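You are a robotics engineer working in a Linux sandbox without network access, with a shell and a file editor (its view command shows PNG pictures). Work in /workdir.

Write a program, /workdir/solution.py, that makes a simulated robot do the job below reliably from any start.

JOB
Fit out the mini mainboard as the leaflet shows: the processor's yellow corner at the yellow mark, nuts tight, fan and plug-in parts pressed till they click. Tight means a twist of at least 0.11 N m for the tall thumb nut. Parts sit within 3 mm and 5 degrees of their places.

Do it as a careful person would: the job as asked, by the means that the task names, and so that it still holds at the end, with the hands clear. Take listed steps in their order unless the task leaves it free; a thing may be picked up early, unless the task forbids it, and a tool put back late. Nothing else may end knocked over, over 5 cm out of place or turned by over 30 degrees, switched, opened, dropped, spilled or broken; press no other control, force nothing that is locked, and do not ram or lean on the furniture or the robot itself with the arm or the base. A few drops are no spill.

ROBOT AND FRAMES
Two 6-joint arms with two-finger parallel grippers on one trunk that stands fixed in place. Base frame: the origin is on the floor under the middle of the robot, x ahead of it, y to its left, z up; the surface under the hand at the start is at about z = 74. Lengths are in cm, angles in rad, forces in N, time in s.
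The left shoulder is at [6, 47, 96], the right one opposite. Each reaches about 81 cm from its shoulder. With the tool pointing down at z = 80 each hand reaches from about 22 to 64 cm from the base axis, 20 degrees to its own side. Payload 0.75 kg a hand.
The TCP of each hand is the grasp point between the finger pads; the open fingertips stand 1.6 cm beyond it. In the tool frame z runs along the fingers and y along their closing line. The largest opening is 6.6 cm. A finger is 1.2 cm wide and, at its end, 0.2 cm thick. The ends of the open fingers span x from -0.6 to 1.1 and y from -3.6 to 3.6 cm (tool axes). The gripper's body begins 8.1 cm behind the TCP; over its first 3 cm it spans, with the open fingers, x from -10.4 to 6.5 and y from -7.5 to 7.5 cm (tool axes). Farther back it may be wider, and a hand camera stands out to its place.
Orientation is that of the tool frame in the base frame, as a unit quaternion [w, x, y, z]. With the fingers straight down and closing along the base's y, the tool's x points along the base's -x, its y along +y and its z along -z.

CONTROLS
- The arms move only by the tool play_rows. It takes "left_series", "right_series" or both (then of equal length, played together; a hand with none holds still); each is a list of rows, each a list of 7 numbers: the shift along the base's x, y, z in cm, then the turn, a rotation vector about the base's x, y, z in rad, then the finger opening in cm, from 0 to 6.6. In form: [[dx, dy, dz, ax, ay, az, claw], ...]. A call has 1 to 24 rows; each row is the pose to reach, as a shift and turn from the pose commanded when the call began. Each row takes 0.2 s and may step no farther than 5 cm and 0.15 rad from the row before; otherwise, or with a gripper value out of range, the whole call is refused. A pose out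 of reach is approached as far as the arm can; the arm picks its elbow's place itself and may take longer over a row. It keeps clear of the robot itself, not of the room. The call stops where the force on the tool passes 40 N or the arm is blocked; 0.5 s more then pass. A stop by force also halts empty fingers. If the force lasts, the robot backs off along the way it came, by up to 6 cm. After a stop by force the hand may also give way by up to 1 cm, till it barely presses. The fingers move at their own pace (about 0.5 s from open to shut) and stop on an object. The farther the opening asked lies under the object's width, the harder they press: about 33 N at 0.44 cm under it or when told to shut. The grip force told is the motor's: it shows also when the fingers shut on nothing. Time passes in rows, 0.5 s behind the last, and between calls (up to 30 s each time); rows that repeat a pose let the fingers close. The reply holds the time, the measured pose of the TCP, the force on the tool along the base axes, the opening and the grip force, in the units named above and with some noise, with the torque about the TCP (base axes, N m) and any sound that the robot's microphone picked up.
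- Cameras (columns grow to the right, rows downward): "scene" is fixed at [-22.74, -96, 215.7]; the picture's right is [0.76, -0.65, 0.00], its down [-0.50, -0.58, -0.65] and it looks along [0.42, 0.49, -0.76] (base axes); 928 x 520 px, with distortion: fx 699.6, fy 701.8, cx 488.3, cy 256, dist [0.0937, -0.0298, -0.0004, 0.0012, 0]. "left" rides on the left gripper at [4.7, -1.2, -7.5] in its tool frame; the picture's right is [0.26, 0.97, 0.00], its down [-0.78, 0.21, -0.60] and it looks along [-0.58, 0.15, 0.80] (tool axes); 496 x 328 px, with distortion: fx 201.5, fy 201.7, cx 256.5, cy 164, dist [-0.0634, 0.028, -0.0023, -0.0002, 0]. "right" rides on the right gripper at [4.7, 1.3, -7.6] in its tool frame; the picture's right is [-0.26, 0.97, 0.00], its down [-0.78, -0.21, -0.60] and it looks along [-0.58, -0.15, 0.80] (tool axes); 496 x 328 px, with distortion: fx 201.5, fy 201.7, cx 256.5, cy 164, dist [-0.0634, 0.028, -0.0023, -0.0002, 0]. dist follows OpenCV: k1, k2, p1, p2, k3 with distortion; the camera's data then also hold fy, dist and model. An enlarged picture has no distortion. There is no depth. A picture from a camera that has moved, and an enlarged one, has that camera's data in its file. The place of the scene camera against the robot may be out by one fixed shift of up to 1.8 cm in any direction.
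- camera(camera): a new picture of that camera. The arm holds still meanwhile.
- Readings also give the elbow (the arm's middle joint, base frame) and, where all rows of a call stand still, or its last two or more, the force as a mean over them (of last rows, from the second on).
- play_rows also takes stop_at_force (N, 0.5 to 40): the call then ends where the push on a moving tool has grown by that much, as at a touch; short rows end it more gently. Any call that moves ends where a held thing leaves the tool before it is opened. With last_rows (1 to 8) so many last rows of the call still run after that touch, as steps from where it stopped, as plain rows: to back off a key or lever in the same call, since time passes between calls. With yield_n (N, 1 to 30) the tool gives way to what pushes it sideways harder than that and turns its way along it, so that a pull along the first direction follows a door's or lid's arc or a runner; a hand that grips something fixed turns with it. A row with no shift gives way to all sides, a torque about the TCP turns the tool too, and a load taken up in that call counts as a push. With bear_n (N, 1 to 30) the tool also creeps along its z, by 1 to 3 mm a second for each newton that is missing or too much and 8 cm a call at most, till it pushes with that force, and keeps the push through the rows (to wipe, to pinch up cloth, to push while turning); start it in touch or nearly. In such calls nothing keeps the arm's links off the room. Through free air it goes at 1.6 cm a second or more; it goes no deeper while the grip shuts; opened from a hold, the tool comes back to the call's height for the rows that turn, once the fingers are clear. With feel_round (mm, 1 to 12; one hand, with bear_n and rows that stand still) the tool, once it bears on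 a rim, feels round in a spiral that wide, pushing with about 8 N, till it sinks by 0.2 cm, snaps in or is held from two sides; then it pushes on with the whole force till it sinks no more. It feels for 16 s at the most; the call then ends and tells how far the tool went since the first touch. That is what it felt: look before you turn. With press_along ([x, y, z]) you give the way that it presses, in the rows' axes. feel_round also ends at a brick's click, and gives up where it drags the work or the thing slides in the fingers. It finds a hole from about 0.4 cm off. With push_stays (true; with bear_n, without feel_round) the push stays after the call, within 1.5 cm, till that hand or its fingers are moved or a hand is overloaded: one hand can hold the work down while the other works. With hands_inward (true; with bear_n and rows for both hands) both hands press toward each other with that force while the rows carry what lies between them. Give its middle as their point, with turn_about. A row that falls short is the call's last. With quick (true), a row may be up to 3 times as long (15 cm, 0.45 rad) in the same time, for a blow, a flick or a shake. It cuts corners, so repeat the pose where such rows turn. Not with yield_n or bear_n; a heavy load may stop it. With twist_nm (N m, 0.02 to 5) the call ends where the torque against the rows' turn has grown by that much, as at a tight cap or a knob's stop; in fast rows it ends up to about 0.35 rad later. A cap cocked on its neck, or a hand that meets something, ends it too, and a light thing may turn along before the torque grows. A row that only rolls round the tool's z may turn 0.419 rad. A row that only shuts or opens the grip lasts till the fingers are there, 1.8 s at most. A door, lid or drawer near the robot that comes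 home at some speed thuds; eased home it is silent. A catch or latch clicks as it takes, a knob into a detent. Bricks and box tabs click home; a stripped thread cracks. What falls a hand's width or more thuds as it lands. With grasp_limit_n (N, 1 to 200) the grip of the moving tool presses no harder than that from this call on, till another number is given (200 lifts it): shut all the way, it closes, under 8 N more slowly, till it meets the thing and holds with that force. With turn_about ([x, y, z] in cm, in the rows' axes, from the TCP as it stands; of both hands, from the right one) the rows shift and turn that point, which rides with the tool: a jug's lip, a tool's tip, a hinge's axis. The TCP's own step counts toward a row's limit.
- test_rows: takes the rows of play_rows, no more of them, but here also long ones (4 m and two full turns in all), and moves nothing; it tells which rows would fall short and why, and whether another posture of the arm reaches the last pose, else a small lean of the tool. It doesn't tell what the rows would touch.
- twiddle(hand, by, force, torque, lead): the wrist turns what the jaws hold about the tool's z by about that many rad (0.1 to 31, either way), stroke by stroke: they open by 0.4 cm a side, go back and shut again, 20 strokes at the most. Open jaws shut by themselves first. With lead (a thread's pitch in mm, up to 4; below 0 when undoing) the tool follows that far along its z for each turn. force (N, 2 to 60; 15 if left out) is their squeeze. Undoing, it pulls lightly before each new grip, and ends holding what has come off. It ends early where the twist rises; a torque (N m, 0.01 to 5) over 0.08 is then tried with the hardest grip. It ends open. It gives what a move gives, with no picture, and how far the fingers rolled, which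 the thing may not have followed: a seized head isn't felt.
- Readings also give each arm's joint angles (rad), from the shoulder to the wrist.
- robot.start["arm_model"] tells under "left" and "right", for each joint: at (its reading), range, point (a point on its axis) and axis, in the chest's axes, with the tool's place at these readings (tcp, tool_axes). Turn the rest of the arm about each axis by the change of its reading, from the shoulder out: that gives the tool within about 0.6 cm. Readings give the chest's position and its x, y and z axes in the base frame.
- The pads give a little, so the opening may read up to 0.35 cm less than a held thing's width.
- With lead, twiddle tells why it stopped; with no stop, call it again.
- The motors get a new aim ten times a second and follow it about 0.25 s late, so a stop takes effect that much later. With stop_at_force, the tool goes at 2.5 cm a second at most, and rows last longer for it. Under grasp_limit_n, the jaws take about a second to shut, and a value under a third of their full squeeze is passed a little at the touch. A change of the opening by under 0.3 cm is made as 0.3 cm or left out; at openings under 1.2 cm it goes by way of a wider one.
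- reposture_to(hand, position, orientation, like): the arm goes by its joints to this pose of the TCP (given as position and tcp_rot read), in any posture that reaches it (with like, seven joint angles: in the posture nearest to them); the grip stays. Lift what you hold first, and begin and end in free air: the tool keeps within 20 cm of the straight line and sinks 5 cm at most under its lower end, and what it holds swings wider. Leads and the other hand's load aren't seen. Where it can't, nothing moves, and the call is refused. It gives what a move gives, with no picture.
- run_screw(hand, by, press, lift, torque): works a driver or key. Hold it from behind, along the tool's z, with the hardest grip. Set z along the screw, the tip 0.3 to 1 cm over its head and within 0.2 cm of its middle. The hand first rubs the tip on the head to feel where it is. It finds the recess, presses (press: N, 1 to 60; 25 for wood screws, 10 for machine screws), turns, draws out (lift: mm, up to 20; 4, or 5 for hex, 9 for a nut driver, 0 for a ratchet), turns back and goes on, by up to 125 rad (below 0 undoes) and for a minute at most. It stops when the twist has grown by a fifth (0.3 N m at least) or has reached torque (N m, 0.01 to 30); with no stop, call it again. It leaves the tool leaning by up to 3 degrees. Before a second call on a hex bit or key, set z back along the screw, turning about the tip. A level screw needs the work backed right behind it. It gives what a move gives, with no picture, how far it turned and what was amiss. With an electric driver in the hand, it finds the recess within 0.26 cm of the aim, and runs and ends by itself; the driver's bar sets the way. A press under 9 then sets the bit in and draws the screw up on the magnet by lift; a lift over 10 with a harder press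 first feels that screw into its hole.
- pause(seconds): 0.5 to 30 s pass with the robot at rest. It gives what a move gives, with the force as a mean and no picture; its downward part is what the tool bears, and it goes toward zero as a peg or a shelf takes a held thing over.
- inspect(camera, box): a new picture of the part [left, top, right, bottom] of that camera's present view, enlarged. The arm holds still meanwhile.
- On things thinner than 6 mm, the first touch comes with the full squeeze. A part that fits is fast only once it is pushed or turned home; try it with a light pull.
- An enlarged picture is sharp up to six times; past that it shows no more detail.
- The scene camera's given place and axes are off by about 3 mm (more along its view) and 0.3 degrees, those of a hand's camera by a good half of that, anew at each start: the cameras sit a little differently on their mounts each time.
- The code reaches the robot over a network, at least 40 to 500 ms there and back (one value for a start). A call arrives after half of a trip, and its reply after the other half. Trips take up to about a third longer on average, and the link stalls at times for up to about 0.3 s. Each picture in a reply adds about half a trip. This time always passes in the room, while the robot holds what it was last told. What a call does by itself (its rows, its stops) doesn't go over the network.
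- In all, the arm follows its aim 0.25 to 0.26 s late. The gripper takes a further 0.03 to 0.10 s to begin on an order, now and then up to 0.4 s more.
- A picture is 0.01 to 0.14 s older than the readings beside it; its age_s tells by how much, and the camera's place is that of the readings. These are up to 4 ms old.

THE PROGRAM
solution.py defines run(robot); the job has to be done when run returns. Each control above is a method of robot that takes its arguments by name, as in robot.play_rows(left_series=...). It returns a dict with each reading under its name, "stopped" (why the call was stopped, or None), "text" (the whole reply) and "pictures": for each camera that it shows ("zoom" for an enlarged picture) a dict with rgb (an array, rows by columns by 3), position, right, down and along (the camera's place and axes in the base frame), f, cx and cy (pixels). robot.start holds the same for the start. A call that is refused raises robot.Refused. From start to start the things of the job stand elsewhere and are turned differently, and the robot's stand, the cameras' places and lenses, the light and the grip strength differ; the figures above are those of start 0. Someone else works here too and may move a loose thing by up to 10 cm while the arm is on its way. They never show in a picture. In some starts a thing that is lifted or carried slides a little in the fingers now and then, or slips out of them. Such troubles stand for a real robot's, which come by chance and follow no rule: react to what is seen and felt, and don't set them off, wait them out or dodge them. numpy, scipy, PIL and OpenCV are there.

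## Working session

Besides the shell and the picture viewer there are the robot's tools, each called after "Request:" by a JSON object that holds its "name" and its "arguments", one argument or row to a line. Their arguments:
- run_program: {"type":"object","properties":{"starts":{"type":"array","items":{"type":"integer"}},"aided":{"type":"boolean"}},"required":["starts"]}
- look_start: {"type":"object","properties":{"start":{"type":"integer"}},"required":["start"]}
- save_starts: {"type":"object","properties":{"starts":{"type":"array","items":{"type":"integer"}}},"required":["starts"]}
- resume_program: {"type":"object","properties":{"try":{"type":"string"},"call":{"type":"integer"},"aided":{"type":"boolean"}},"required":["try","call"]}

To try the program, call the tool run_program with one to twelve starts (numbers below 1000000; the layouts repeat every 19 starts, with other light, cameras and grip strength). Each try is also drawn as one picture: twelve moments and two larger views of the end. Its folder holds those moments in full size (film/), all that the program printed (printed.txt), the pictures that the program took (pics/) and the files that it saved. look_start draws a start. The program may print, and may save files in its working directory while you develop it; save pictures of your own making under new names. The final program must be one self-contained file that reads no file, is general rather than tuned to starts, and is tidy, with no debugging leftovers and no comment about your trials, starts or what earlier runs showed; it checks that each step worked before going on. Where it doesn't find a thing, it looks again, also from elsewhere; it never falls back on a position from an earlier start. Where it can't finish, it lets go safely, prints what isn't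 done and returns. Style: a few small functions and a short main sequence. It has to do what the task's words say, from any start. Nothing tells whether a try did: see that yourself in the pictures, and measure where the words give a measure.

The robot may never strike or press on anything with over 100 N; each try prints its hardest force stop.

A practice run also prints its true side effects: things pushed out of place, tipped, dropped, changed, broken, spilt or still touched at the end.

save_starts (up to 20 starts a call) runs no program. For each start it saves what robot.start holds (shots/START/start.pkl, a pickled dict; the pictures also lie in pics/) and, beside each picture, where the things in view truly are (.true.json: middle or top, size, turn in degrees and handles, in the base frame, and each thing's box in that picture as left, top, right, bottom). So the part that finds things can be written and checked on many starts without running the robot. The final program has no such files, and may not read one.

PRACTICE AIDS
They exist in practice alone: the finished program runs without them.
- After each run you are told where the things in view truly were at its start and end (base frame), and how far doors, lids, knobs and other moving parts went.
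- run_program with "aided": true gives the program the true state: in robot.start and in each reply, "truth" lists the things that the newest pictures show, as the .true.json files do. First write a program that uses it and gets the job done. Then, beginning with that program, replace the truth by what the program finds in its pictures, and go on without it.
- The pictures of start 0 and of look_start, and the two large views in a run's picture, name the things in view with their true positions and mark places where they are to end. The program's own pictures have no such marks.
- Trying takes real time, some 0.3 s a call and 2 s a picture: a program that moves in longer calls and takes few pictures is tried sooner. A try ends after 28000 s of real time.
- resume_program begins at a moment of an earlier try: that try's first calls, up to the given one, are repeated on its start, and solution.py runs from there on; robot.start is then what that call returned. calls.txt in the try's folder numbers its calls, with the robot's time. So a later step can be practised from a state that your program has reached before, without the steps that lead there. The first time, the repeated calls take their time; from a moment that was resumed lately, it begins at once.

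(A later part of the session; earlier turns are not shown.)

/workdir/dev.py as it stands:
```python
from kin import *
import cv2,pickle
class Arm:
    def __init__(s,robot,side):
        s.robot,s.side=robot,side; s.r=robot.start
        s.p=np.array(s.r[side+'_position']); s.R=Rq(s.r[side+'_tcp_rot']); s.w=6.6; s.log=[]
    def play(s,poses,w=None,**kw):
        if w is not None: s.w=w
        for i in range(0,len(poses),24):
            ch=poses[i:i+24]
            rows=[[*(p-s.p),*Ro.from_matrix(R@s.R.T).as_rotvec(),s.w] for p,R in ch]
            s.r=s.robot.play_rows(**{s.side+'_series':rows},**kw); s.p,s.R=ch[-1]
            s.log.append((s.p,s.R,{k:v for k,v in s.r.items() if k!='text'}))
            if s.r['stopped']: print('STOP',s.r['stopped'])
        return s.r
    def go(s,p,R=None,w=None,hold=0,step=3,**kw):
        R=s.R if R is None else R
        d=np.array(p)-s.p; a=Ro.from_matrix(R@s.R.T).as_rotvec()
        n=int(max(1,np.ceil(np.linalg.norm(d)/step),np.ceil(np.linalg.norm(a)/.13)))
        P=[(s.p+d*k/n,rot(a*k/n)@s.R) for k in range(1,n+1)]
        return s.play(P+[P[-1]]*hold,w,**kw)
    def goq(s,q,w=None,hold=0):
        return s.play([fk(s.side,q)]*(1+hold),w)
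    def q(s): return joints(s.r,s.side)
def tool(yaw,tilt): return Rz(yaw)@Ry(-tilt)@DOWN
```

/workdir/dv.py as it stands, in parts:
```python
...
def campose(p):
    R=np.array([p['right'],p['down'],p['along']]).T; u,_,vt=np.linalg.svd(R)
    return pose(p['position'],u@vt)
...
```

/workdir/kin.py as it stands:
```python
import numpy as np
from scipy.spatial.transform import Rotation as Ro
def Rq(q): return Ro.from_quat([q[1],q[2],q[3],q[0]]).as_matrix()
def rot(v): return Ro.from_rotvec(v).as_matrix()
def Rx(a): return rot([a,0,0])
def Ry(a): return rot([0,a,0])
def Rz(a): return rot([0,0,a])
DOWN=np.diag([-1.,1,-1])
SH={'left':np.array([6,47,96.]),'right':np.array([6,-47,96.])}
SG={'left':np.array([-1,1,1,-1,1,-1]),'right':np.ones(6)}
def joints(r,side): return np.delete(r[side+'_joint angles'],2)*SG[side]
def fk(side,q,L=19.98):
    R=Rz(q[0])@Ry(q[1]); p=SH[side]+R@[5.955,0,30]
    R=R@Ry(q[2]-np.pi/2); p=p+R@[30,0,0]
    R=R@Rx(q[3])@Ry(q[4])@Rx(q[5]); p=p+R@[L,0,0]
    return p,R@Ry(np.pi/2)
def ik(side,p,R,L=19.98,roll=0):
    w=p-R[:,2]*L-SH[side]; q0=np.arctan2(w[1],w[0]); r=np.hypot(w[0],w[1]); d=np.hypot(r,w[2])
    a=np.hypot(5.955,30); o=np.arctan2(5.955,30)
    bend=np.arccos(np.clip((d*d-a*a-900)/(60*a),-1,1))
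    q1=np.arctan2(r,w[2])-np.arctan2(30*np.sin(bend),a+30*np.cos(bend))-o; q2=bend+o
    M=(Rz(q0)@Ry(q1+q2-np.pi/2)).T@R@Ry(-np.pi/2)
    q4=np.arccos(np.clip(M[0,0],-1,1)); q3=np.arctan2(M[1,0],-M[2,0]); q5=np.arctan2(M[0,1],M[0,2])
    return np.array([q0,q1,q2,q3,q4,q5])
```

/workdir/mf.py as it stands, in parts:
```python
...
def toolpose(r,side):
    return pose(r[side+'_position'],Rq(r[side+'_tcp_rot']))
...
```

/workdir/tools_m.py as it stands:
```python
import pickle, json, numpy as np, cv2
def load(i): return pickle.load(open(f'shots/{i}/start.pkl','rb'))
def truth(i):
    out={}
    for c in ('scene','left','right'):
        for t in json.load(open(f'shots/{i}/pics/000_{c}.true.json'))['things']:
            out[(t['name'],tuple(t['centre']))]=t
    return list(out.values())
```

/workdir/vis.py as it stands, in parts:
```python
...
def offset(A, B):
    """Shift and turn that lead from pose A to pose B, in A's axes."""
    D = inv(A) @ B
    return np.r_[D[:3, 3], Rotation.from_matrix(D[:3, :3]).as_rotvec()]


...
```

View /workdir/tmp/a.png

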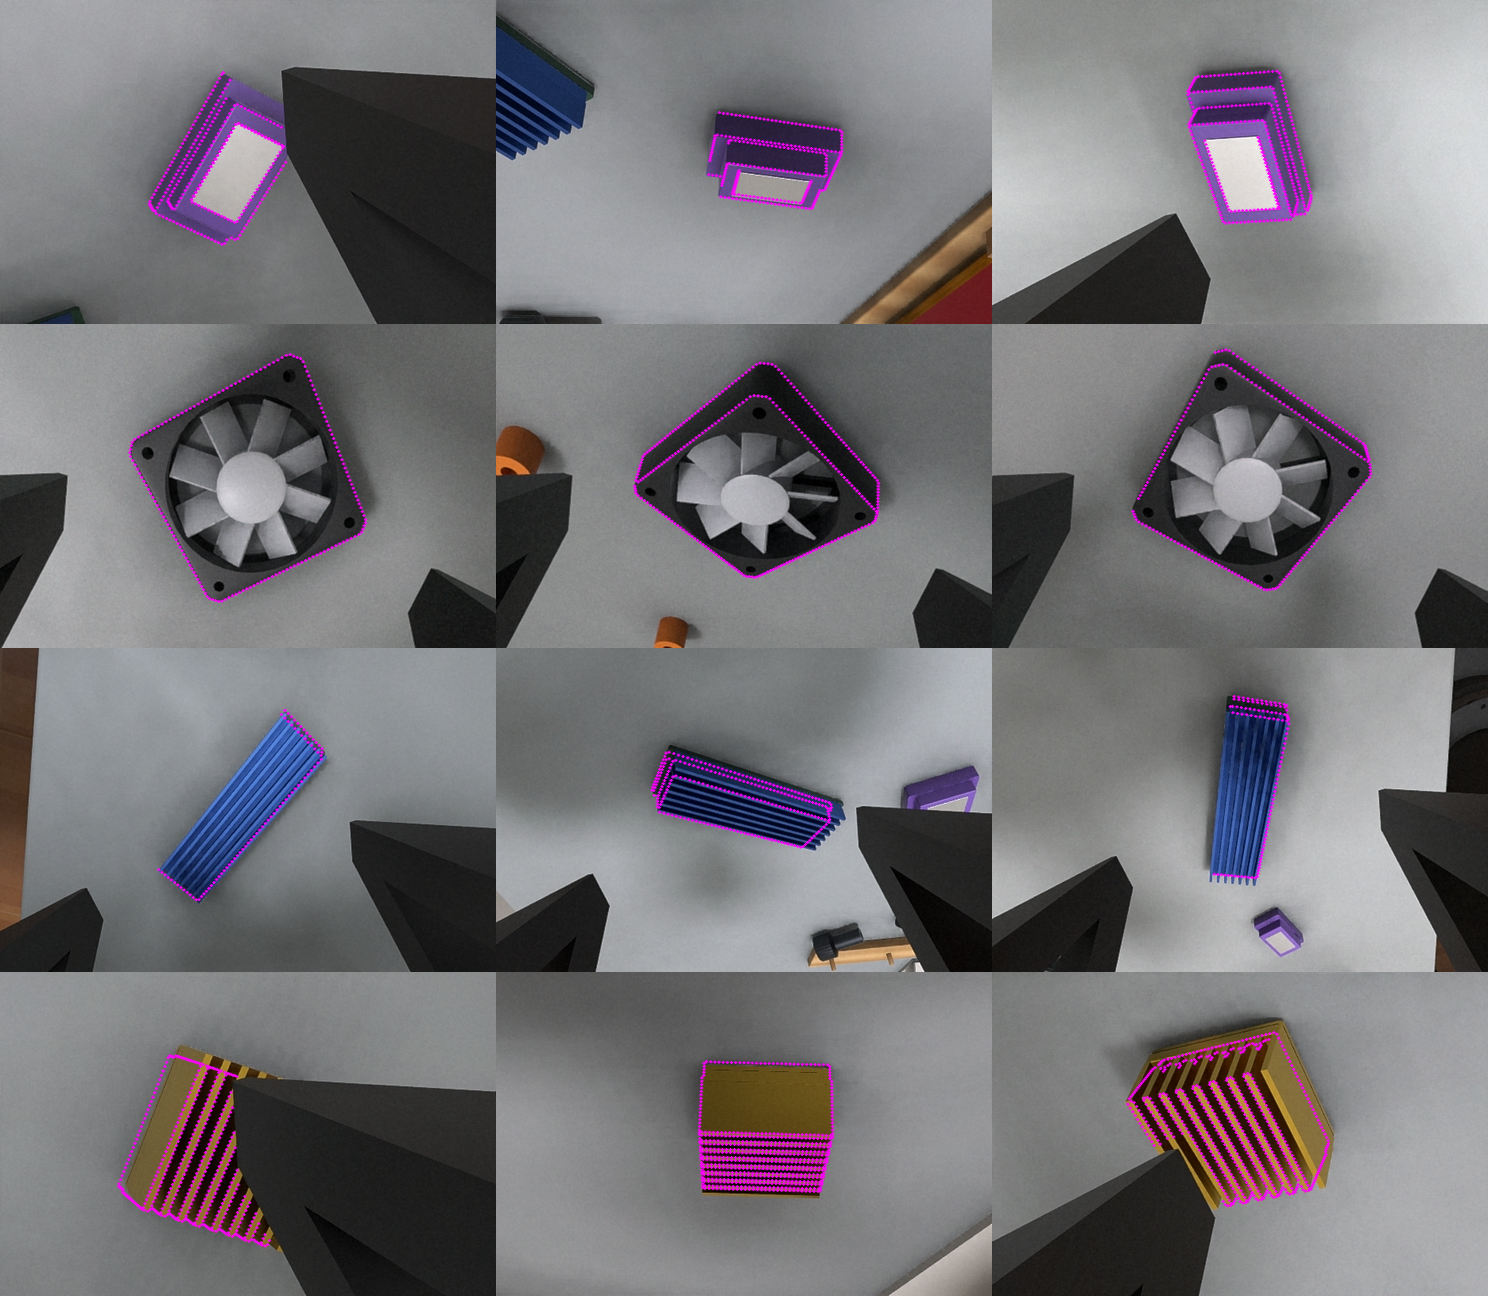

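View /workdir/runs/004_start3/leaf.png

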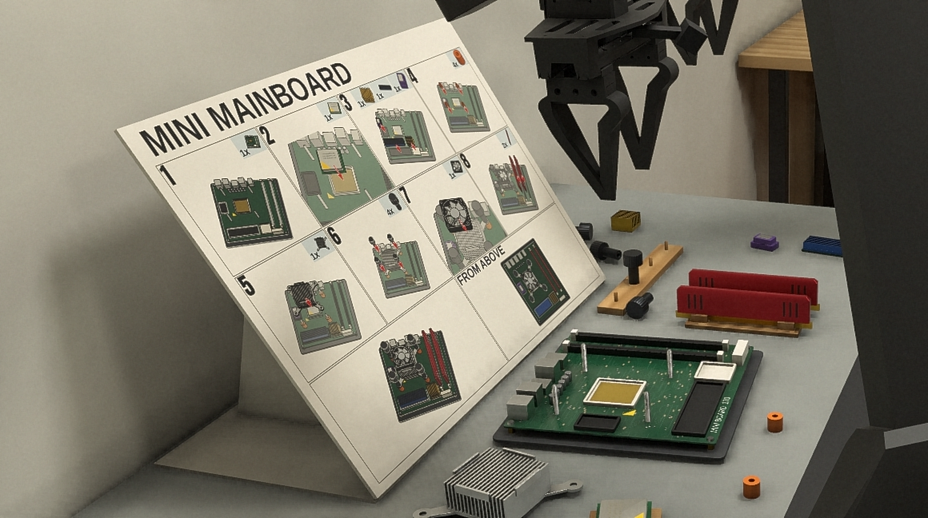

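```bash
cd /workdir && python3 -c "
from mf import *
np.set_printoptions(suppress=True,linewidth=200,precision=5)
D=pickle.load(open('runs/010_start5/data.pkl','rb'))
for t,z,side,r,pic in D[:3]:
    print({k:v for k,v in z.items() if k!='rgb'}); print({k:v for k,v in pic.items() if k!='rgb'}); print(r[side+'_position'],r[side+'_tcp_rot'],r[side+'_joint angles'])
    print(offset(toolpose(r,side),campose(pic)), offset(campose(pic),campose(z)))
from tools_m import *
s=load(0); print(s.keys()); print(s['text'][:1500])
"; nproc; cat runs/009_start3/printed.txt | tail -30 | cut -c1-400
```

```text
{'position': array([36.12, 15.26, 91.58]), 'right': array([ 0.9464, -0.3225,  0.0137]), 'down': array([-0.2961, -0.8506,  0.4345]), 'along': array([-0.1285, -0.4152, -0.9006]), 'f': 689.9, 'cx': 240.7, 'cy': 358.3, 'age_s': 0.033}
{'position': array([36.12, 15.26, 91.59]), 'right': array([ 0.9465, -0.3223,  0.0137]), 'down': array([-0.296 , -0.8507,  0.4345]), 'along': array([-0.1284, -0.4153, -0.9006]), 'f': 201.5, 'cx': 256.5, 'cy': 164.0, 'fy': 201.7, 'dist': array([-0.0634,  0.028 , -0.0023, -0.0002,  0.    ]), 'model': 'radial', 'age_s': 0.029}
[35.12, 12.03, 83.3] [-0.059, 0.877, 0.471, 0.073] [0.948, 0.576, 0.0, 1.518, -0.178, 1.152, -1.129]
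[ 4.70928 -1.22706 -7.51492 -0.54197 -0.41691  1.26537] [-0.00014 -0.00434  0.00901  0.00001 -0.00011  0.00016]
{'position': array([27.24, 20.52, 87.2 ]), 'right': array([ 0.5857,  0.7994, -0.1346]), 'down': array([ 0.4549, -0.1867,  0.8708]), 'along': array([ 0.6709, -0.5712, -0.4729]), 'f': 689.3, 'cx': 251.4, 'cy': 372.2, 'age_s': 0.048}
{'position': array([27.25, 20.51, 87.22]), 'right': array([ 0.5858,  0.7993, -0.1345]), 'down': array([ 0.4545, -0.1866,  0.871 ]), 'along': array([ 0.6711, -0.5714, -0.4725]), 'f': 201.5, 'cx': 256.5, 'cy': 164.0, 'fy': 201.7, 'dist': array([-0.0634,  0.028 , -0.0023, -0.0002,  0.    ]), 'model': 'radial', 'age_s': 0.04}
[32.99, 15.51, 82.53] [0.2, 0.407, 0.885, -0.105] [0.848, 0.258, 0.0, 2.185, 0.126, 0.246, -0.129]
[ 4.70988 -1.25159 -7.49628 -0.54248 -0.41649  1.26423] [ 0.00482 -0.02383 -0.00297  0.00045  0.00009 -0.00017]
{'position': array([29.68,  8.16, 90.5 ]), 'right': array([-0.6328,  0.7735, -0.0365]), 'down': array([0.5523, 0.4839, 0.6789]), 'along': array([ 0.5428,  0.4094, -0.7333]), 'f': 689.3, 'cx': 244.3, 'cy': 372.2, 'age_s': 0.036}
{'position': array([29.7 ,  8.13, 90.54]), 'right': array([-0.6328,  0.7734, -0.0374]), 'down': array([0.5519, 0.4844, 0.6789]), 'along': array([ 0.5432,  0.4089, -0.7333]), 'f': 201.5, 'cx': 256.5, 'cy': 164.0, 'fy': 201.7, 'dist': array([-0.0634,  0.028 , -0.0023, -0.0002,  0.    ]), 'model': 'radial', 'age_s': 0.031}
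[34.22, 11.53, 83.59] [0.056, -0.212, 0.976, 0.007] [0.946, 0.49, 0.0, 1.651, -0.131, 0.972, 1.447]
[ 4.70921 -1.29156 -7.51319 -0.54583 -0.41817  1.26346] [ 0.03736 -0.02366  0.03074 -0.       0.00063  0.00065]
dict_keys(['stopped', 'text', 'time', 'left_position', 'left_tcp_rot', 'left_force', 'left_torque', 'left_width', 'left_grasp_force', 'left_joint angles', 'left_elbow', 'right_position', 'right_tcp_rot', 'right_force', 'right_torque', 'right_width', 'right_grasp_force', 'right_joint angles', 'right_elbow', 'chest position', 'chest axes', 'pictures', 'arm_model'])
time: 0.0
left_position: [27.14, 10.02, 106.91]
left_tcp_rot: [-0.006, 0.002, 1.0, 0.01]
left_force: [0.0, -0.5, -0.6]
left_torque: [0.0, 0.0, 0.02]
left_width: 6.6
left_grasp_force: 0.0
left_joint angles: [1.051, 0.251, 0.0, 1.208, 0.002, 1.705, 1.045]
left_elbow: [12.6, 35.49, 123.6]
right_position: [37.18, -18.99, 101.61]
right_tcp_rot: [-0.007, -0.003, 1.0, -0.006]
right_force: [-0.2, 0.4, 0.3]
right_torque: [-0.02, 0.02, 0.02]
right_width: 6.6
right_grasp_force: 0.0
right_joint angles: [0.731, 0.222, 0.0, 1.429, 0.0, 1.511, 0.726]
right_elbow: [15.2, -38.69, 124.0]
chest position: [0.01, -0.01, 95.98]
chest axes: [[1.0, 0.0004, 0.0], [-0.0004, 1.0, 0.0], [0.0, 0.0, 1.0]]
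2
vert fast mean [-0.6  2.3 -5.6] sd mm [1.03 1.27 1.27] q [ 2. 10.  1.  1.  2.  5.] [1.5 4.9 8.5 0.2 4.8 1.7]
vert slow mean [-0.2  2.2 -5.4] sd mm [0.35 0.8  1.31] q [1. 9. 1. 0. 2. 6.] [1.  1.6 3.1 0.2 2.3 1.2]
joint fast mean [ 1.9  2.7 -4. ] sd mm [1.79 0.97 1.79] q [ 4. 11. -6.  3.  8.  7.] [3.4 5.1 5.8 1.4 3.6 4. ]
joint slow mean [ 1.4  2.7 -4.9] sd mm [0.55 0.62 1.01] q [ 4. 10. -2.  3.  4.  7.] [1.2 3.8 5.1 1.7 4.2 2.2]
dither then down mean [-0.4  2.2 -4.9] sd mm [0.67 0.66 1.04] q [ 2.  9.  1. -2.  3.  7.] [1.  0.9 4.4 1.9 3.7 1.7]
dither all mean [ -2.9   5.4 -15.1] sd mm [1.15 0.74 1.72] q [ 1. 24.  9. -2.  2.  3.] [1.4 3.6 3.5 1.7 3.5 1.7]
dither while down mean [-1.1  2.3 -6.2] sd mm [0.71 0.68 1.56] q [ 1. 10.  4. -2.  1.  3.] [1.7 2.9 4.4 2.3 3.3 2.5]
side then down mean [ 0.7  3.8 -5.4] sd mm [0.53 1.12 1.39] q [ 5.  8.  4. -0.  2.  8.] [1.6 4.3 7.9 1.6 5.1 3. ]
y 11.2 [32.7, 11.74, 75.75] [-1.34, 1.76, 0.99]
y 10.8 [32.79, 11.57, 75.79] [-2.19, 2.85, 1.31]
y 10.4 [32.68, 11.11, 75.69] [-1.71, 2.72, 1.02]
y 10.0 [32.74, 10.69, 75.65] [-1.72, 3.03, 1.13]
y 9.6 [32.7, 10.35, 75.55] [-1.86, 3.08, 1.4]
y 9.2 [32.78, 9.95, 75.57] [-1.8, 3.33, 1.02]
y 8.8 [32.77, 9.44, 75.59] [-1.79, 3.42, 1.1]
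y 8.4 [32.81, 9.04, 75.51] [-2.06, 3.37, 1.04]
y 8.0 [32.74, 8.61, 75.58] [-2.16, 3.18, 0.98]
y 7.6 [32.77, 8.57, 75.57] [-3.32, 6.39, 3.74]
y 7.2 [32.83, 8.54, 75.55] [-5.8, 10.66, 7.74]
y 6.8 [32.85, 8.52, 75.55] [-7.9, 15.65, 11.61]
y 6.4 [32.95, 8.3, 75.58] [-8.65, 17.52, 12.82]
```

```bash
cd /workdir && cat > solution.py <<'EOF'
import sys; sys.path.insert(0,'/workdir')
from dev import *
def run(robot):
    rng=np.random.default_rng(1); out=[]
    S=('left','right'); sg={'left':1,'right':-1}
    aim={}
    for s in S:
        p=np.array([36,sg[s]*28,92.]); r=robot.reposture_to(hand=s,position=p.tolist(),orientation=[0,0,1,0]); aim[s]=(p,DOWN); print(r['text'][:300])
    def play(Q,**kw):
        rows={}
        for s in S:
            P=[fk(s,q) for q in Q[s]]
            rows[s+'_series']=[[*(p-aim[s][0]),*Ro.from_matrix(R@aim[s][1].T).as_rotvec(),6.6] for p,R in P]; aim[s]=P[-1]
        r=robot.play_rows(**rows,**kw); out.append((Q,{k:v for k,v in r.items() if k!='text'}))
        if r['stopped']: print(r['stopped'])
    def to(G,slow=1):
        q0={s:ik(s,*aim[s]) for s in S}; n=int(max(np.abs((G[s]-q0[s])*[14,14,12,8,8,8]).sum() for s in S)*slow)+1
        Q={s:[q0[s]+(G[s]-q0[s])*k/n for k in range(1,n+1)] for s in S}
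        for i in range(0,n,24): play({s:Q[s][i:i+24] for s in S})
    for k in range(14):
        G={};PR={}
        for s in S:
            while 1:
                p=np.array([rng.uniform(30,50),sg[s]*rng.uniform(16,40),rng.uniform(84,88)]); az=np.arctan2(*(p-SH[s])[1::-1])
                R=tool(az+rng.uniform(-1,1),rng.uniform(0,.6))@Rz(rng.uniform(-1,1)*.0); q=ik(s,p,R)
                if q[4]>.5 and q[1]<1.1: break
            G[s]=q; PR[s]=(p,R)
        to({s:ik(s,PR[s][0]+[0,0,4],PR[s][1]) for s in S})
        for dz,n in ((2,3),(1,3),(0,5)):
            z0=aim['left'][0][2]-PR['left'][0][2]
            play({s:[ik(s,PR[s][0]+[0,0,z0+(dz-z0)*j/n],PR[s][1]) for j in range(1,n+1)] for s in S})
        for j in range(4):
            d={s:rng.choice([-1,1],6)*rng.uniform(.03,.06,6) for s in S}; d={s:d[s]-[0,.03,0,0,0,0] for s in S}
            to({s:G[s]+d[s] for s in S},slow=(1,3)[j%2])
    pickle.dump(out,open('data.pkl','wb'))
EOF
```

```text
(no output)
```

Request:
{"name": "run_program", "arguments": {
  "starts": [0,2,12]
}}

```text
start 0: the program ran to its end; ended at 316 s after 121 calls; force stops 0; side effects: none; picture: runs/011_start0/film.png
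truly, at the start (base frame, cm): green mainboard middle [45.4, -2.4, 76.0], turned -87.0 degrees; processor middle [36.8, 12.5, 75.7], turned -75.0 degrees; low cooler middle [48.9, 21.4, 75.5], turned 1.0 degrees; orange spacer middle [52.4, 13.3, 74.6], turned 4.0 degrees; orange spacer middle [44.5, 14.1, 74.6], turned 160.0 degrees; orange spacer middle [50.1, 31.3, 74.6], turned -96.0 degrees; orange spacer middle [52.1, 34.7, 74.6], turned -126.0 degrees; tall thumb nut middle [58.9, -12.7, 75.0], turned -123.0 degrees; tall thumb nut middle [50.6, -18.7, 75.0], turned -22.0 degrees; tall thumb nut middle [54.3, -30.1, 75.3], turned -173.0 degrees; tall thumb nut middle [70.3, -39.2, 75.0], turned 154.0 degrees; red memory module middle [40.1, -20.2, 76.2], turned -93.0 degrees; red memory module middle [39.9, -24.4, 76.2], turned -93.0 degrees; small fan middle [36.4, 24.2, 74.6], turned -43.0 degrees; blue drive middle [39.4, -34.9, 74.6], turned -149.0 degrees; gold heat sink middle [50.4, -34.9, 74.8], turned -109.0 degrees
truly, at the end (base frame, cm): green mainboard middle [45.4, -2.4, 76.0], turned -87.0 degrees; processor middle [36.8, 12.5, 75.7], turned -75.0 degrees; low cooler middle [49.2, 26.7, 75.5], turned 0.0 degrees; orange spacer middle [52.4, 13.3, 74.6], turned 4.0 degrees; orange spacer middle [44.5, 14.1, 74.6], turned 160.0 degrees; orange spacer middle [50.1, 31.3, 74.6], turned -96.0 degrees; orange spacer middle [52.1, 34.7, 74.6], turned -126.0 degrees; tall thumb nut middle [58.9, -12.7, 75.0], turned -123.0 degrees; tall thumb nut middle [50.6, -18.7, 75.0], turned -22.0 degrees; tall thumb nut middle [54.3, -30.1, 75.3], turned -173.0 degrees; tall thumb nut middle [70.3, -39.2, 75.0], turned 154.0 degrees; red memory module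 middle [40.1, -20.2, 76.2], turned -93.0 degrees; red memory module middle [39.9, -24.4, 76.2], turned -93.0 degrees; small fan middle [36.4, 24.2, 74.6], turned -43.0 degrees; blue drive middle [39.4, -34.9, 74.6], turned -149.0 degrees; gold heat sink middle [50.4, -34.9, 74.8], turned -109.0 degrees
time: 1.8
left_position: [35.82, 27.94, 91.17]
left_tcp_rot: [-0.011, 0.001, 1.0, 0.006]
left_force: [3.6, -1.6, -0.1]
left_torque: [0.03, 0.0, 0.02]
left_width: 6.6
left_grasp_force: 0.0
left_joint angles: [0.567, 0.115, 0.0, 1.939, 0.002, 1.114, 0.564]
left_elbow: [13.9, 42.01, 125.11]
right_posit
time: 3.6
left_position: [35.79, 27.96, 91.16]
left_tcp_rot: [-0.011, 0.002, 1.0, 0.006]
left_force: [3.0, -2.0, -0.6]
left_torque: [0.02, 0.04, 0.02]
left_width: 6.6
left_grasp_force: 0.0
left_joint angles: [0.567, 0.115, 0.0, 1.941, 0.002, 1.112, 0.562]
left_elbow: [13.9, 42.01, 125.11]
right_posi

start 2: the program ran to its end; ended at 266 s after 121 calls; force stops 0; side effects: none; picture: runs/011_start2/film.png
truly, at the start (base frame, cm): green mainboard middle [52.6, 6.0, 76.0], turned -93.0 degrees; processor middle [43.0, 26.4, 75.7], turned -65.0 degrees; low cooler middle [53.2, 22.2, 75.5], turned -86.0 degrees; orange spacer middle [44.6, 32.3, 74.6], turned 66.0 degrees; orange spacer middle [66.5, 36.1, 74.6], turned 152.0 degrees; orange spacer middle [42.9, 41.9, 74.6], turned 2.0 degrees; orange spacer middle [40.1, 5.7, 74.6], turned -154.0 degrees; tall thumb nut middle [59.2, -7.9, 75.3], turned 165.0 degrees; tall thumb nut middle [61.2, -12.1, 76.4], turned -90.0 degrees; tall thumb nut middle [55.4, -16.9, 75.0], turned 53.0 degrees; tall thumb nut middle [56.9, -32.7, 75.0], turned 44.0 degrees; red memory module middle [47.7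, -6.9, 76.2], turned -90.0 degrees; red memory module middle [47.7, -11.1, 76.2], turned -90.0 degrees; small fan middle [52.0, 34.0, 74.6], turned 107.0 degrees; blue drive middle [46.3, -23.6, 74.6], turned -2.0 degrees; gold heat sink middle [43.8, 19.8, 74.8], turned 152.0 degrees
truly, at the end (base frame, cm): green mainboard middle [52.6, 6.0, 76.0], turned -93.0 degrees; processor middle [43.0, 26.4, 75.7], turned -65.0 degrees; low cooler middle [53.2, 22.2, 75.5], turned -86.0 degrees; orange spacer middle [44.6, 32.3, 74.6], turned 66.0 degrees; orange spacer middle [66.5, 36.1, 74.6], turned 152.0 degrees; orange spacer middle [42.9, 41.9, 74.6], turned 2.0 degrees; orange spacer middle [40.1, 5.7, 74.6], turned -154.0 degrees; tall thumb nut middle [59.2, -7.9, 75.3], turned 165.0 degrees; tall thumb nut middle [61.2, -12.1, 76.4], turned -90.0 degrees; tall thumb nut middle [55.4, -16.9, 75.0], turned 53.0 degrees; tall thumb nut middle [56.9, -32.7, 75.0], turned 44.0 degrees; red memory module middle [47.7, -6.9, 76.2], turned -90.0 degrees; red memory module middle [47.7, -11.1, 76.2], turned -90.0 degrees; small fan middle [52.0, 34.0, 74.6], turned 107.0 degrees; blue drive middle [46.3, -23.6, 74.6], turned -2.0 degrees; gold heat sink middle [43.8, 19.8, 74.8], turned 152.0 degrees
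time: 1.3
left_position: [35.85, 27.95, 91.23]
left_tcp_rot: [-0.012, 0.001, 1.0, 0.008]
left_force: [2.7, -2.8, -0.2]
left_torque: [0.03, 0.01, 0.05]
left_width: 6.6
left_grasp_force: 0.1
left_joint angles: [0.567, 0.117, 0.0, 1.937, 0.0, 1.117, 0.564]
left_elbow: [13.9, 41.89, 125.1]
right_positio
time: 3.0
left_position: [35.77, 28.02, 91.13]
left_tcp_rot: [-0.012, 0.002, 1.0, 0.008]
left_force: [1.9, -2.7, -1.5]
left_torque: [-0.02, 0.03, 0.04]
left_width: 6.6
left_grasp_force: 0.1
left_joint angles: [0.567, 0.115, 0.0, 1.941, 0.0, 1.114, 0.564]
left_elbow: [13.9, 42.02, 125.09]
right_posit

start 12: the program ran to its end; ended at 311 s after 121 calls; force stops 0; side effects: none; picture: runs/011_start12/film.png
truly, at the start (base frame, cm): green mainboard middle [44.7, -11.4, 76.0], turned -89.0 degrees; processor middle [42.3, 4.2, 75.7], turned -67.0 degrees; low cooler middle [60.7, 20.1, 75.5], turned -145.0 degrees; orange spacer middle [48.9, 6.6, 74.6], turned 31.0 degrees; orange spacer middle [43.5, 19.2, 74.6], turned -32.0 degrees; orange spacer middle [50.7, 19.1, 74.6], turned 108.0 degrees; tall thumb nut middle [54.9, -27.8, 75.8], turned 36.0 degrees; tall thumb nut middle [56.2, -32.1, 76.4], turned -90.0 degrees; tall thumb nut middle [48.6, -35.1, 75.0], turned 161.0 degrees; tall thumb nut middle [42.8, -44.8, 75.0], turned -77.0 degrees; red memory module middle [43.2, -27.9, 76.2], turned -93.0 degrees; red memory module middle [43.0, -32.1, 76.2], turned -93.0 degrees; small fan middle [44.3, 12.5, 74.6], turned -127.0 degrees; blue drive middle [66.3, -41.6, 74.6], turned -10.0 degrees; gold heat sink middle [42.4, -37.8, 74.8], turned 135.0 degrees; purple radio module middle [34.5, -23.9, 74.7], turned -156.0 degrees
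truly, at the end (base frame, cm): green mainboard middle [44.7, -11.4, 76.0], turned -89.0 degrees; processor middle [42.3, 4.2, 75.7], turned -67.0 degrees; low cooler middle [60.7, 20.1, 75.5], turned -145.0 degrees; orange spacer middle [48.9, 6.6, 74.6], turned 31.0 degrees; orange spacer middle [46.7, 29.6, 74.6], turned 133.0 degrees; orange spacer middle [43.5, 19.2, 74.6], turned -32.0 degrees; orange spacer middle [50.7, 19.1, 74.6], turned 108.0 degrees; tall thumb nut middle [54.9, -27.8, 75.8], turned 36.0 degrees; tall thumb nut middle [56.2, -32.1, 76.4], turned -90.0 degrees; tall thumb nut middle [48.6, -35.1, 75.0], turned 161.0 degrees; tall thumb nut middle [42.8, -44.8, 75.0], turned -77.0 degrees; red memory module middle [43.2, -27.9, 76.2], turned -93.0 degrees; red memory module middle [43.0, -32.1, 76.2], turned -93.0 degrees; small fan middle [44.3, 12.5, 74.6], turned -127.0 degrees; blue drive middle [66.3, -41.6, 74.6], turned -10.0 degrees; gold heat sink middle [42.4, -37.8, 74.8], turned 135.0 degrees
time: 2.5
left_position: [35.75, 27.88, 91.13]
left_tcp_rot: [-0.011, 0.001, 1.0, 0.009]
left_force: [2.4, -2.6, -0.4]
left_torque: [0.01, 0.03, 0.05]
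left_width: 6.6
left_grasp_force: 0.1
left_joint angles: [0.572, 0.117, 0.0, 1.939, -0.002, 1.114, 0.569]
left_elbow: [13.92, 41.9, 125.1]
right_posi
time: 3.9
left_position: [35.74, 27.91, 91.11]
left_tcp_rot: [-0.011, 0.001, 1.0, 0.009]
left_force: [2.3, -1.3, 0.1]
left_torque: [0.03, 0.01, 0.03]
left_width: 6.6
left_grasp_force: 0.1
left_joint angles: [0.572, 0.117, 0.0, 1.941, -0.002, 1.114, 0.569]
left_elbow: [13.92, 41.9, 125.1]
right_posit
```

```bash
cd /workdir && cat > ml.py <<'EOF'
from kin import *
import pickle
np.set_printoptions(suppress=True,linewidth=220,precision=1)
def feats(q):
    a2=q[1]+.196; a3=q[1]+q[2]-np.pi/2; p,R=fk('left',q); h=np.array([np.cos(q[0]),np.sin(q[0]),0])
    return np.sin(a2),np.cos(a3),R[:,2]@h,R[:,0]@h
ALL=[]
for st in (0,2,12):
    out=pickle.load(open(f'runs/011_start{st}/data.pkl','rb'))
    for s in ('left','right'):
        prev=None;rows=[]
        for Q,r in out:
            qm=ik(s,np.array(r[s+'_position']),Rq(np.array(r[s+'_tcp_rot'])/np.linalg.norm(r[s+'_tcp_rot']))); qc=Q[s][-1]
            if prev is not None: rows.append(np.r_[(qc-qm)*1e3,(qm-prev[1])*1e3,(qc-prev[0])*1e3/len(Q[s]),feats(qm),qm])
            prev=qc,qm
        A=np.array(rows); ALL.append(A); print(st,s)
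        for j in range(6):
            m=abs(A[:,6+j])>12; sgn=np.sign(A[m,6+j]); F=A[m,18:22]
            Xd={0:[sgn],3:[sgn],5:[sgn],1:[sgn,1+0*sgn,F[:,0],sgn*F[:,0]],2:[sgn,1+0*sgn,F[:,2]],4:[sgn,1+0*sgn,F[:,2]]}[j]
            Xd=np.array(Xd).T; c=np.linalg.lstsq(Xd,A[m,j],rcond=None)[0]; res=(A[m,j]-Xd@c); sp=abs(A[m,12+j])
            print('  J',j+1,m.sum(),c,'sd %.1f'%res.std(),'by speed',[f'{(res*sgn)[(sp>a)&(sp<=b)].mean():.1f}±{(res*sgn)[(sp>a)&(sp<=b)].std():.1f}' for a,b in ((0,8),(8,15),(15,30),(30,200)) if ((sp>a)&(sp<=b)).sum()>2])
pickle.dump(ALL,open('tmp/lag.pkl','wb'))
EOF
python3 ml.py
```

```text
0 left
  J 1 56 [5.] sd 2.4 by speed ['-0.3±1.9', '0.4±2.4', '-0.7±2.9']
  J 2 85 [  6.6  -6.9 -19.8   9.8] sd 2.6 by speed ['-0.4±2.5', '0.1±2.3', '0.9±2.9']
  J 3 82 [  8.1 -10.   -1. ] sd 4.4 by speed ['-0.2±4.6', '-1.0±4.3', '1.5±3.9']
  J 4 73 [3.5] sd 4.1 by speed ['-1.3±4.3', '-0.0±3.8', '2.5±3.0']
  J 5 110 [ 1.3  0.7 -6.7] sd 4.0 by speed ['-0.9±3.5', '0.6±3.7', '0.9±4.7']
  J 6 74 [5.3] sd 4.6 by speed ['-2.0±4.7', '0.1±4.1', '-0.2±4.0', '4.1±2.5']
0 right
  J 1 62 [5.2] sd 2.6 by speed ['-0.1±2.6', '0.2±3.1', '-0.4±1.6']
  J 2 92 [  5.7  -7.5 -18.8  11.1] sd 2.6 by speed ['-0.3±2.4', '0.6±2.6', '-0.0±3.0']
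  J 3 76 [  8.7 -10.4   3.4] sd 4.0 by speed ['-1.0±3.4', '0.2±4.0', '1.5±4.3']
  J 4 83 [2.1] sd 4.6 by speed ['-0.6±4.3', '-0.6±5.3', '2.3±4.0']
  J 5 105 [ 2.   0.5 -3.8] sd 4.6 by speed ['-1.0±3.9', '0.7±4.9', '0.7±4.9']
  J 6 79 [4.4] sd 4.6 by speed ['-0.8±4.6', '-0.5±5.3', '0.3±3.9', '2.2±3.9']
2 left
  J 1 57 [4.8] sd 1.9 by speed ['-0.2±1.6', '0.3±2.0', '-0.4±1.9']
  J 2 88 [  5.8  -7.4 -18.4  11.5] sd 2.1 by speed ['-0.5±2.1', '0.5±2.2', '0.9±1.8']
  J 3 85 [  7.5 -10.5   5.4] sd 3.3 by speed ['-0.8±3.6', '0.4±2.6', '0.9±3.4']
  J 4 70 [3.4] sd 3.5 by speed ['-0.1±3.4', '-0.2±3.3', '0.4±3.9']
  J 5 104 [  1.6   1.7 -12.2] sd 3.5 by speed ['-0.2±3.3', '0.0±3.9', '0.2±3.6']
  J 6 72 [4.7] sd 4.8 by speed ['-1.0±5.2', '0.1±4.8', '1.6±5.2', '0.9±2.8']
2 right
  J 1 62 [4.2] sd 2.0 by speed ['0.8±2.0', '-0.5±2.1', '-0.3±1.7']
  J 2 91 [  6.2  -6.9 -20.2  10. ] sd 1.6 by speed ['0.1±1.5', '0.1±1.8', '-0.5±1.5']
  J 3 75 [ 8.3 -9.3 -1.8] sd 2.8 by speed ['-0.5±2.4', '-0.3±2.8', '1.4±2.8']
  J 4 75 [2.7] sd 5.1 by speed ['-1.5±3.9', '-0.0±5.8', '3.0±4.8']
  J 5 106 [ 1.7 -0.5 -1.1] sd 3.2 by speed ['-0.9±3.2', '0.5±3.1', '0.9±2.7']
  J 6 75 [6.2] sd 5.8 by speed ['-2.4±4.5', '-0.6±5.4', '1.5±7.3', '3.6±4.0']
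12 left
  J 1 56 [6.4] sd 1.9 by speed ['-0.1±1.4', '-0.2±1.9', '1.1±2.4']
  J 2 89 [  6.7  -6.5 -20.9  10. ] sd 1.9 by speed ['-0.2±1.9', '0.2±1.5', '-0.0±2.1']
  J 3 79 [  7.6 -10.4   5.1] sd 2.4 by speed ['-0.1±2.3', '0.2±2.1', '-0.0±2.9']
  J 4 72 [3.1] sd 3.5 by speed ['0.2±3.5', '-0.7±3.4', '0.6±3.9']
  J 5 108 [ 2.1  0.5 -6.6] sd 3.1 by speed ['-0.7±3.2', '0.7±2.6', '0.4±3.3']
  J 6 69 [3.7] sd 4.0 by speed ['-0.7±5.1', '-0.7±3.3', '1.2±2.2', '2.0±2.8']
12 right
  J 1 62 [4.8] sd 2.3 by speed ['-0.4±2.6', '0.5±1.6', '-0.2±2.7']
  J 2 90 [  6.8  -7.4 -19.8  10. ] sd 1.8 by speed ['-0.3±1.6', '0.3±1.8', '0.3±2.2']
  J 3 71 [  8.1 -10.4   3.7] sd 2.8 by speed ['-0.6±2.3', '-0.3±3.0', '1.3±2.6']
  J 4 81 [2.5] sd 4.7 by speed ['-1.5±4.1', '0.5±4.6', '2.6±5.0']
  J 5 103 [ 1.6  1.  -7.4] sd 2.9 by speed ['-0.5±2.9', '0.3±3.0', '0.5±2.7']
  J 6 79 [4.] sd 5.8 by speed ['-3.4±4.4', '-0.2±5.2', '1.9±6.0', '5.3±5.4']
```

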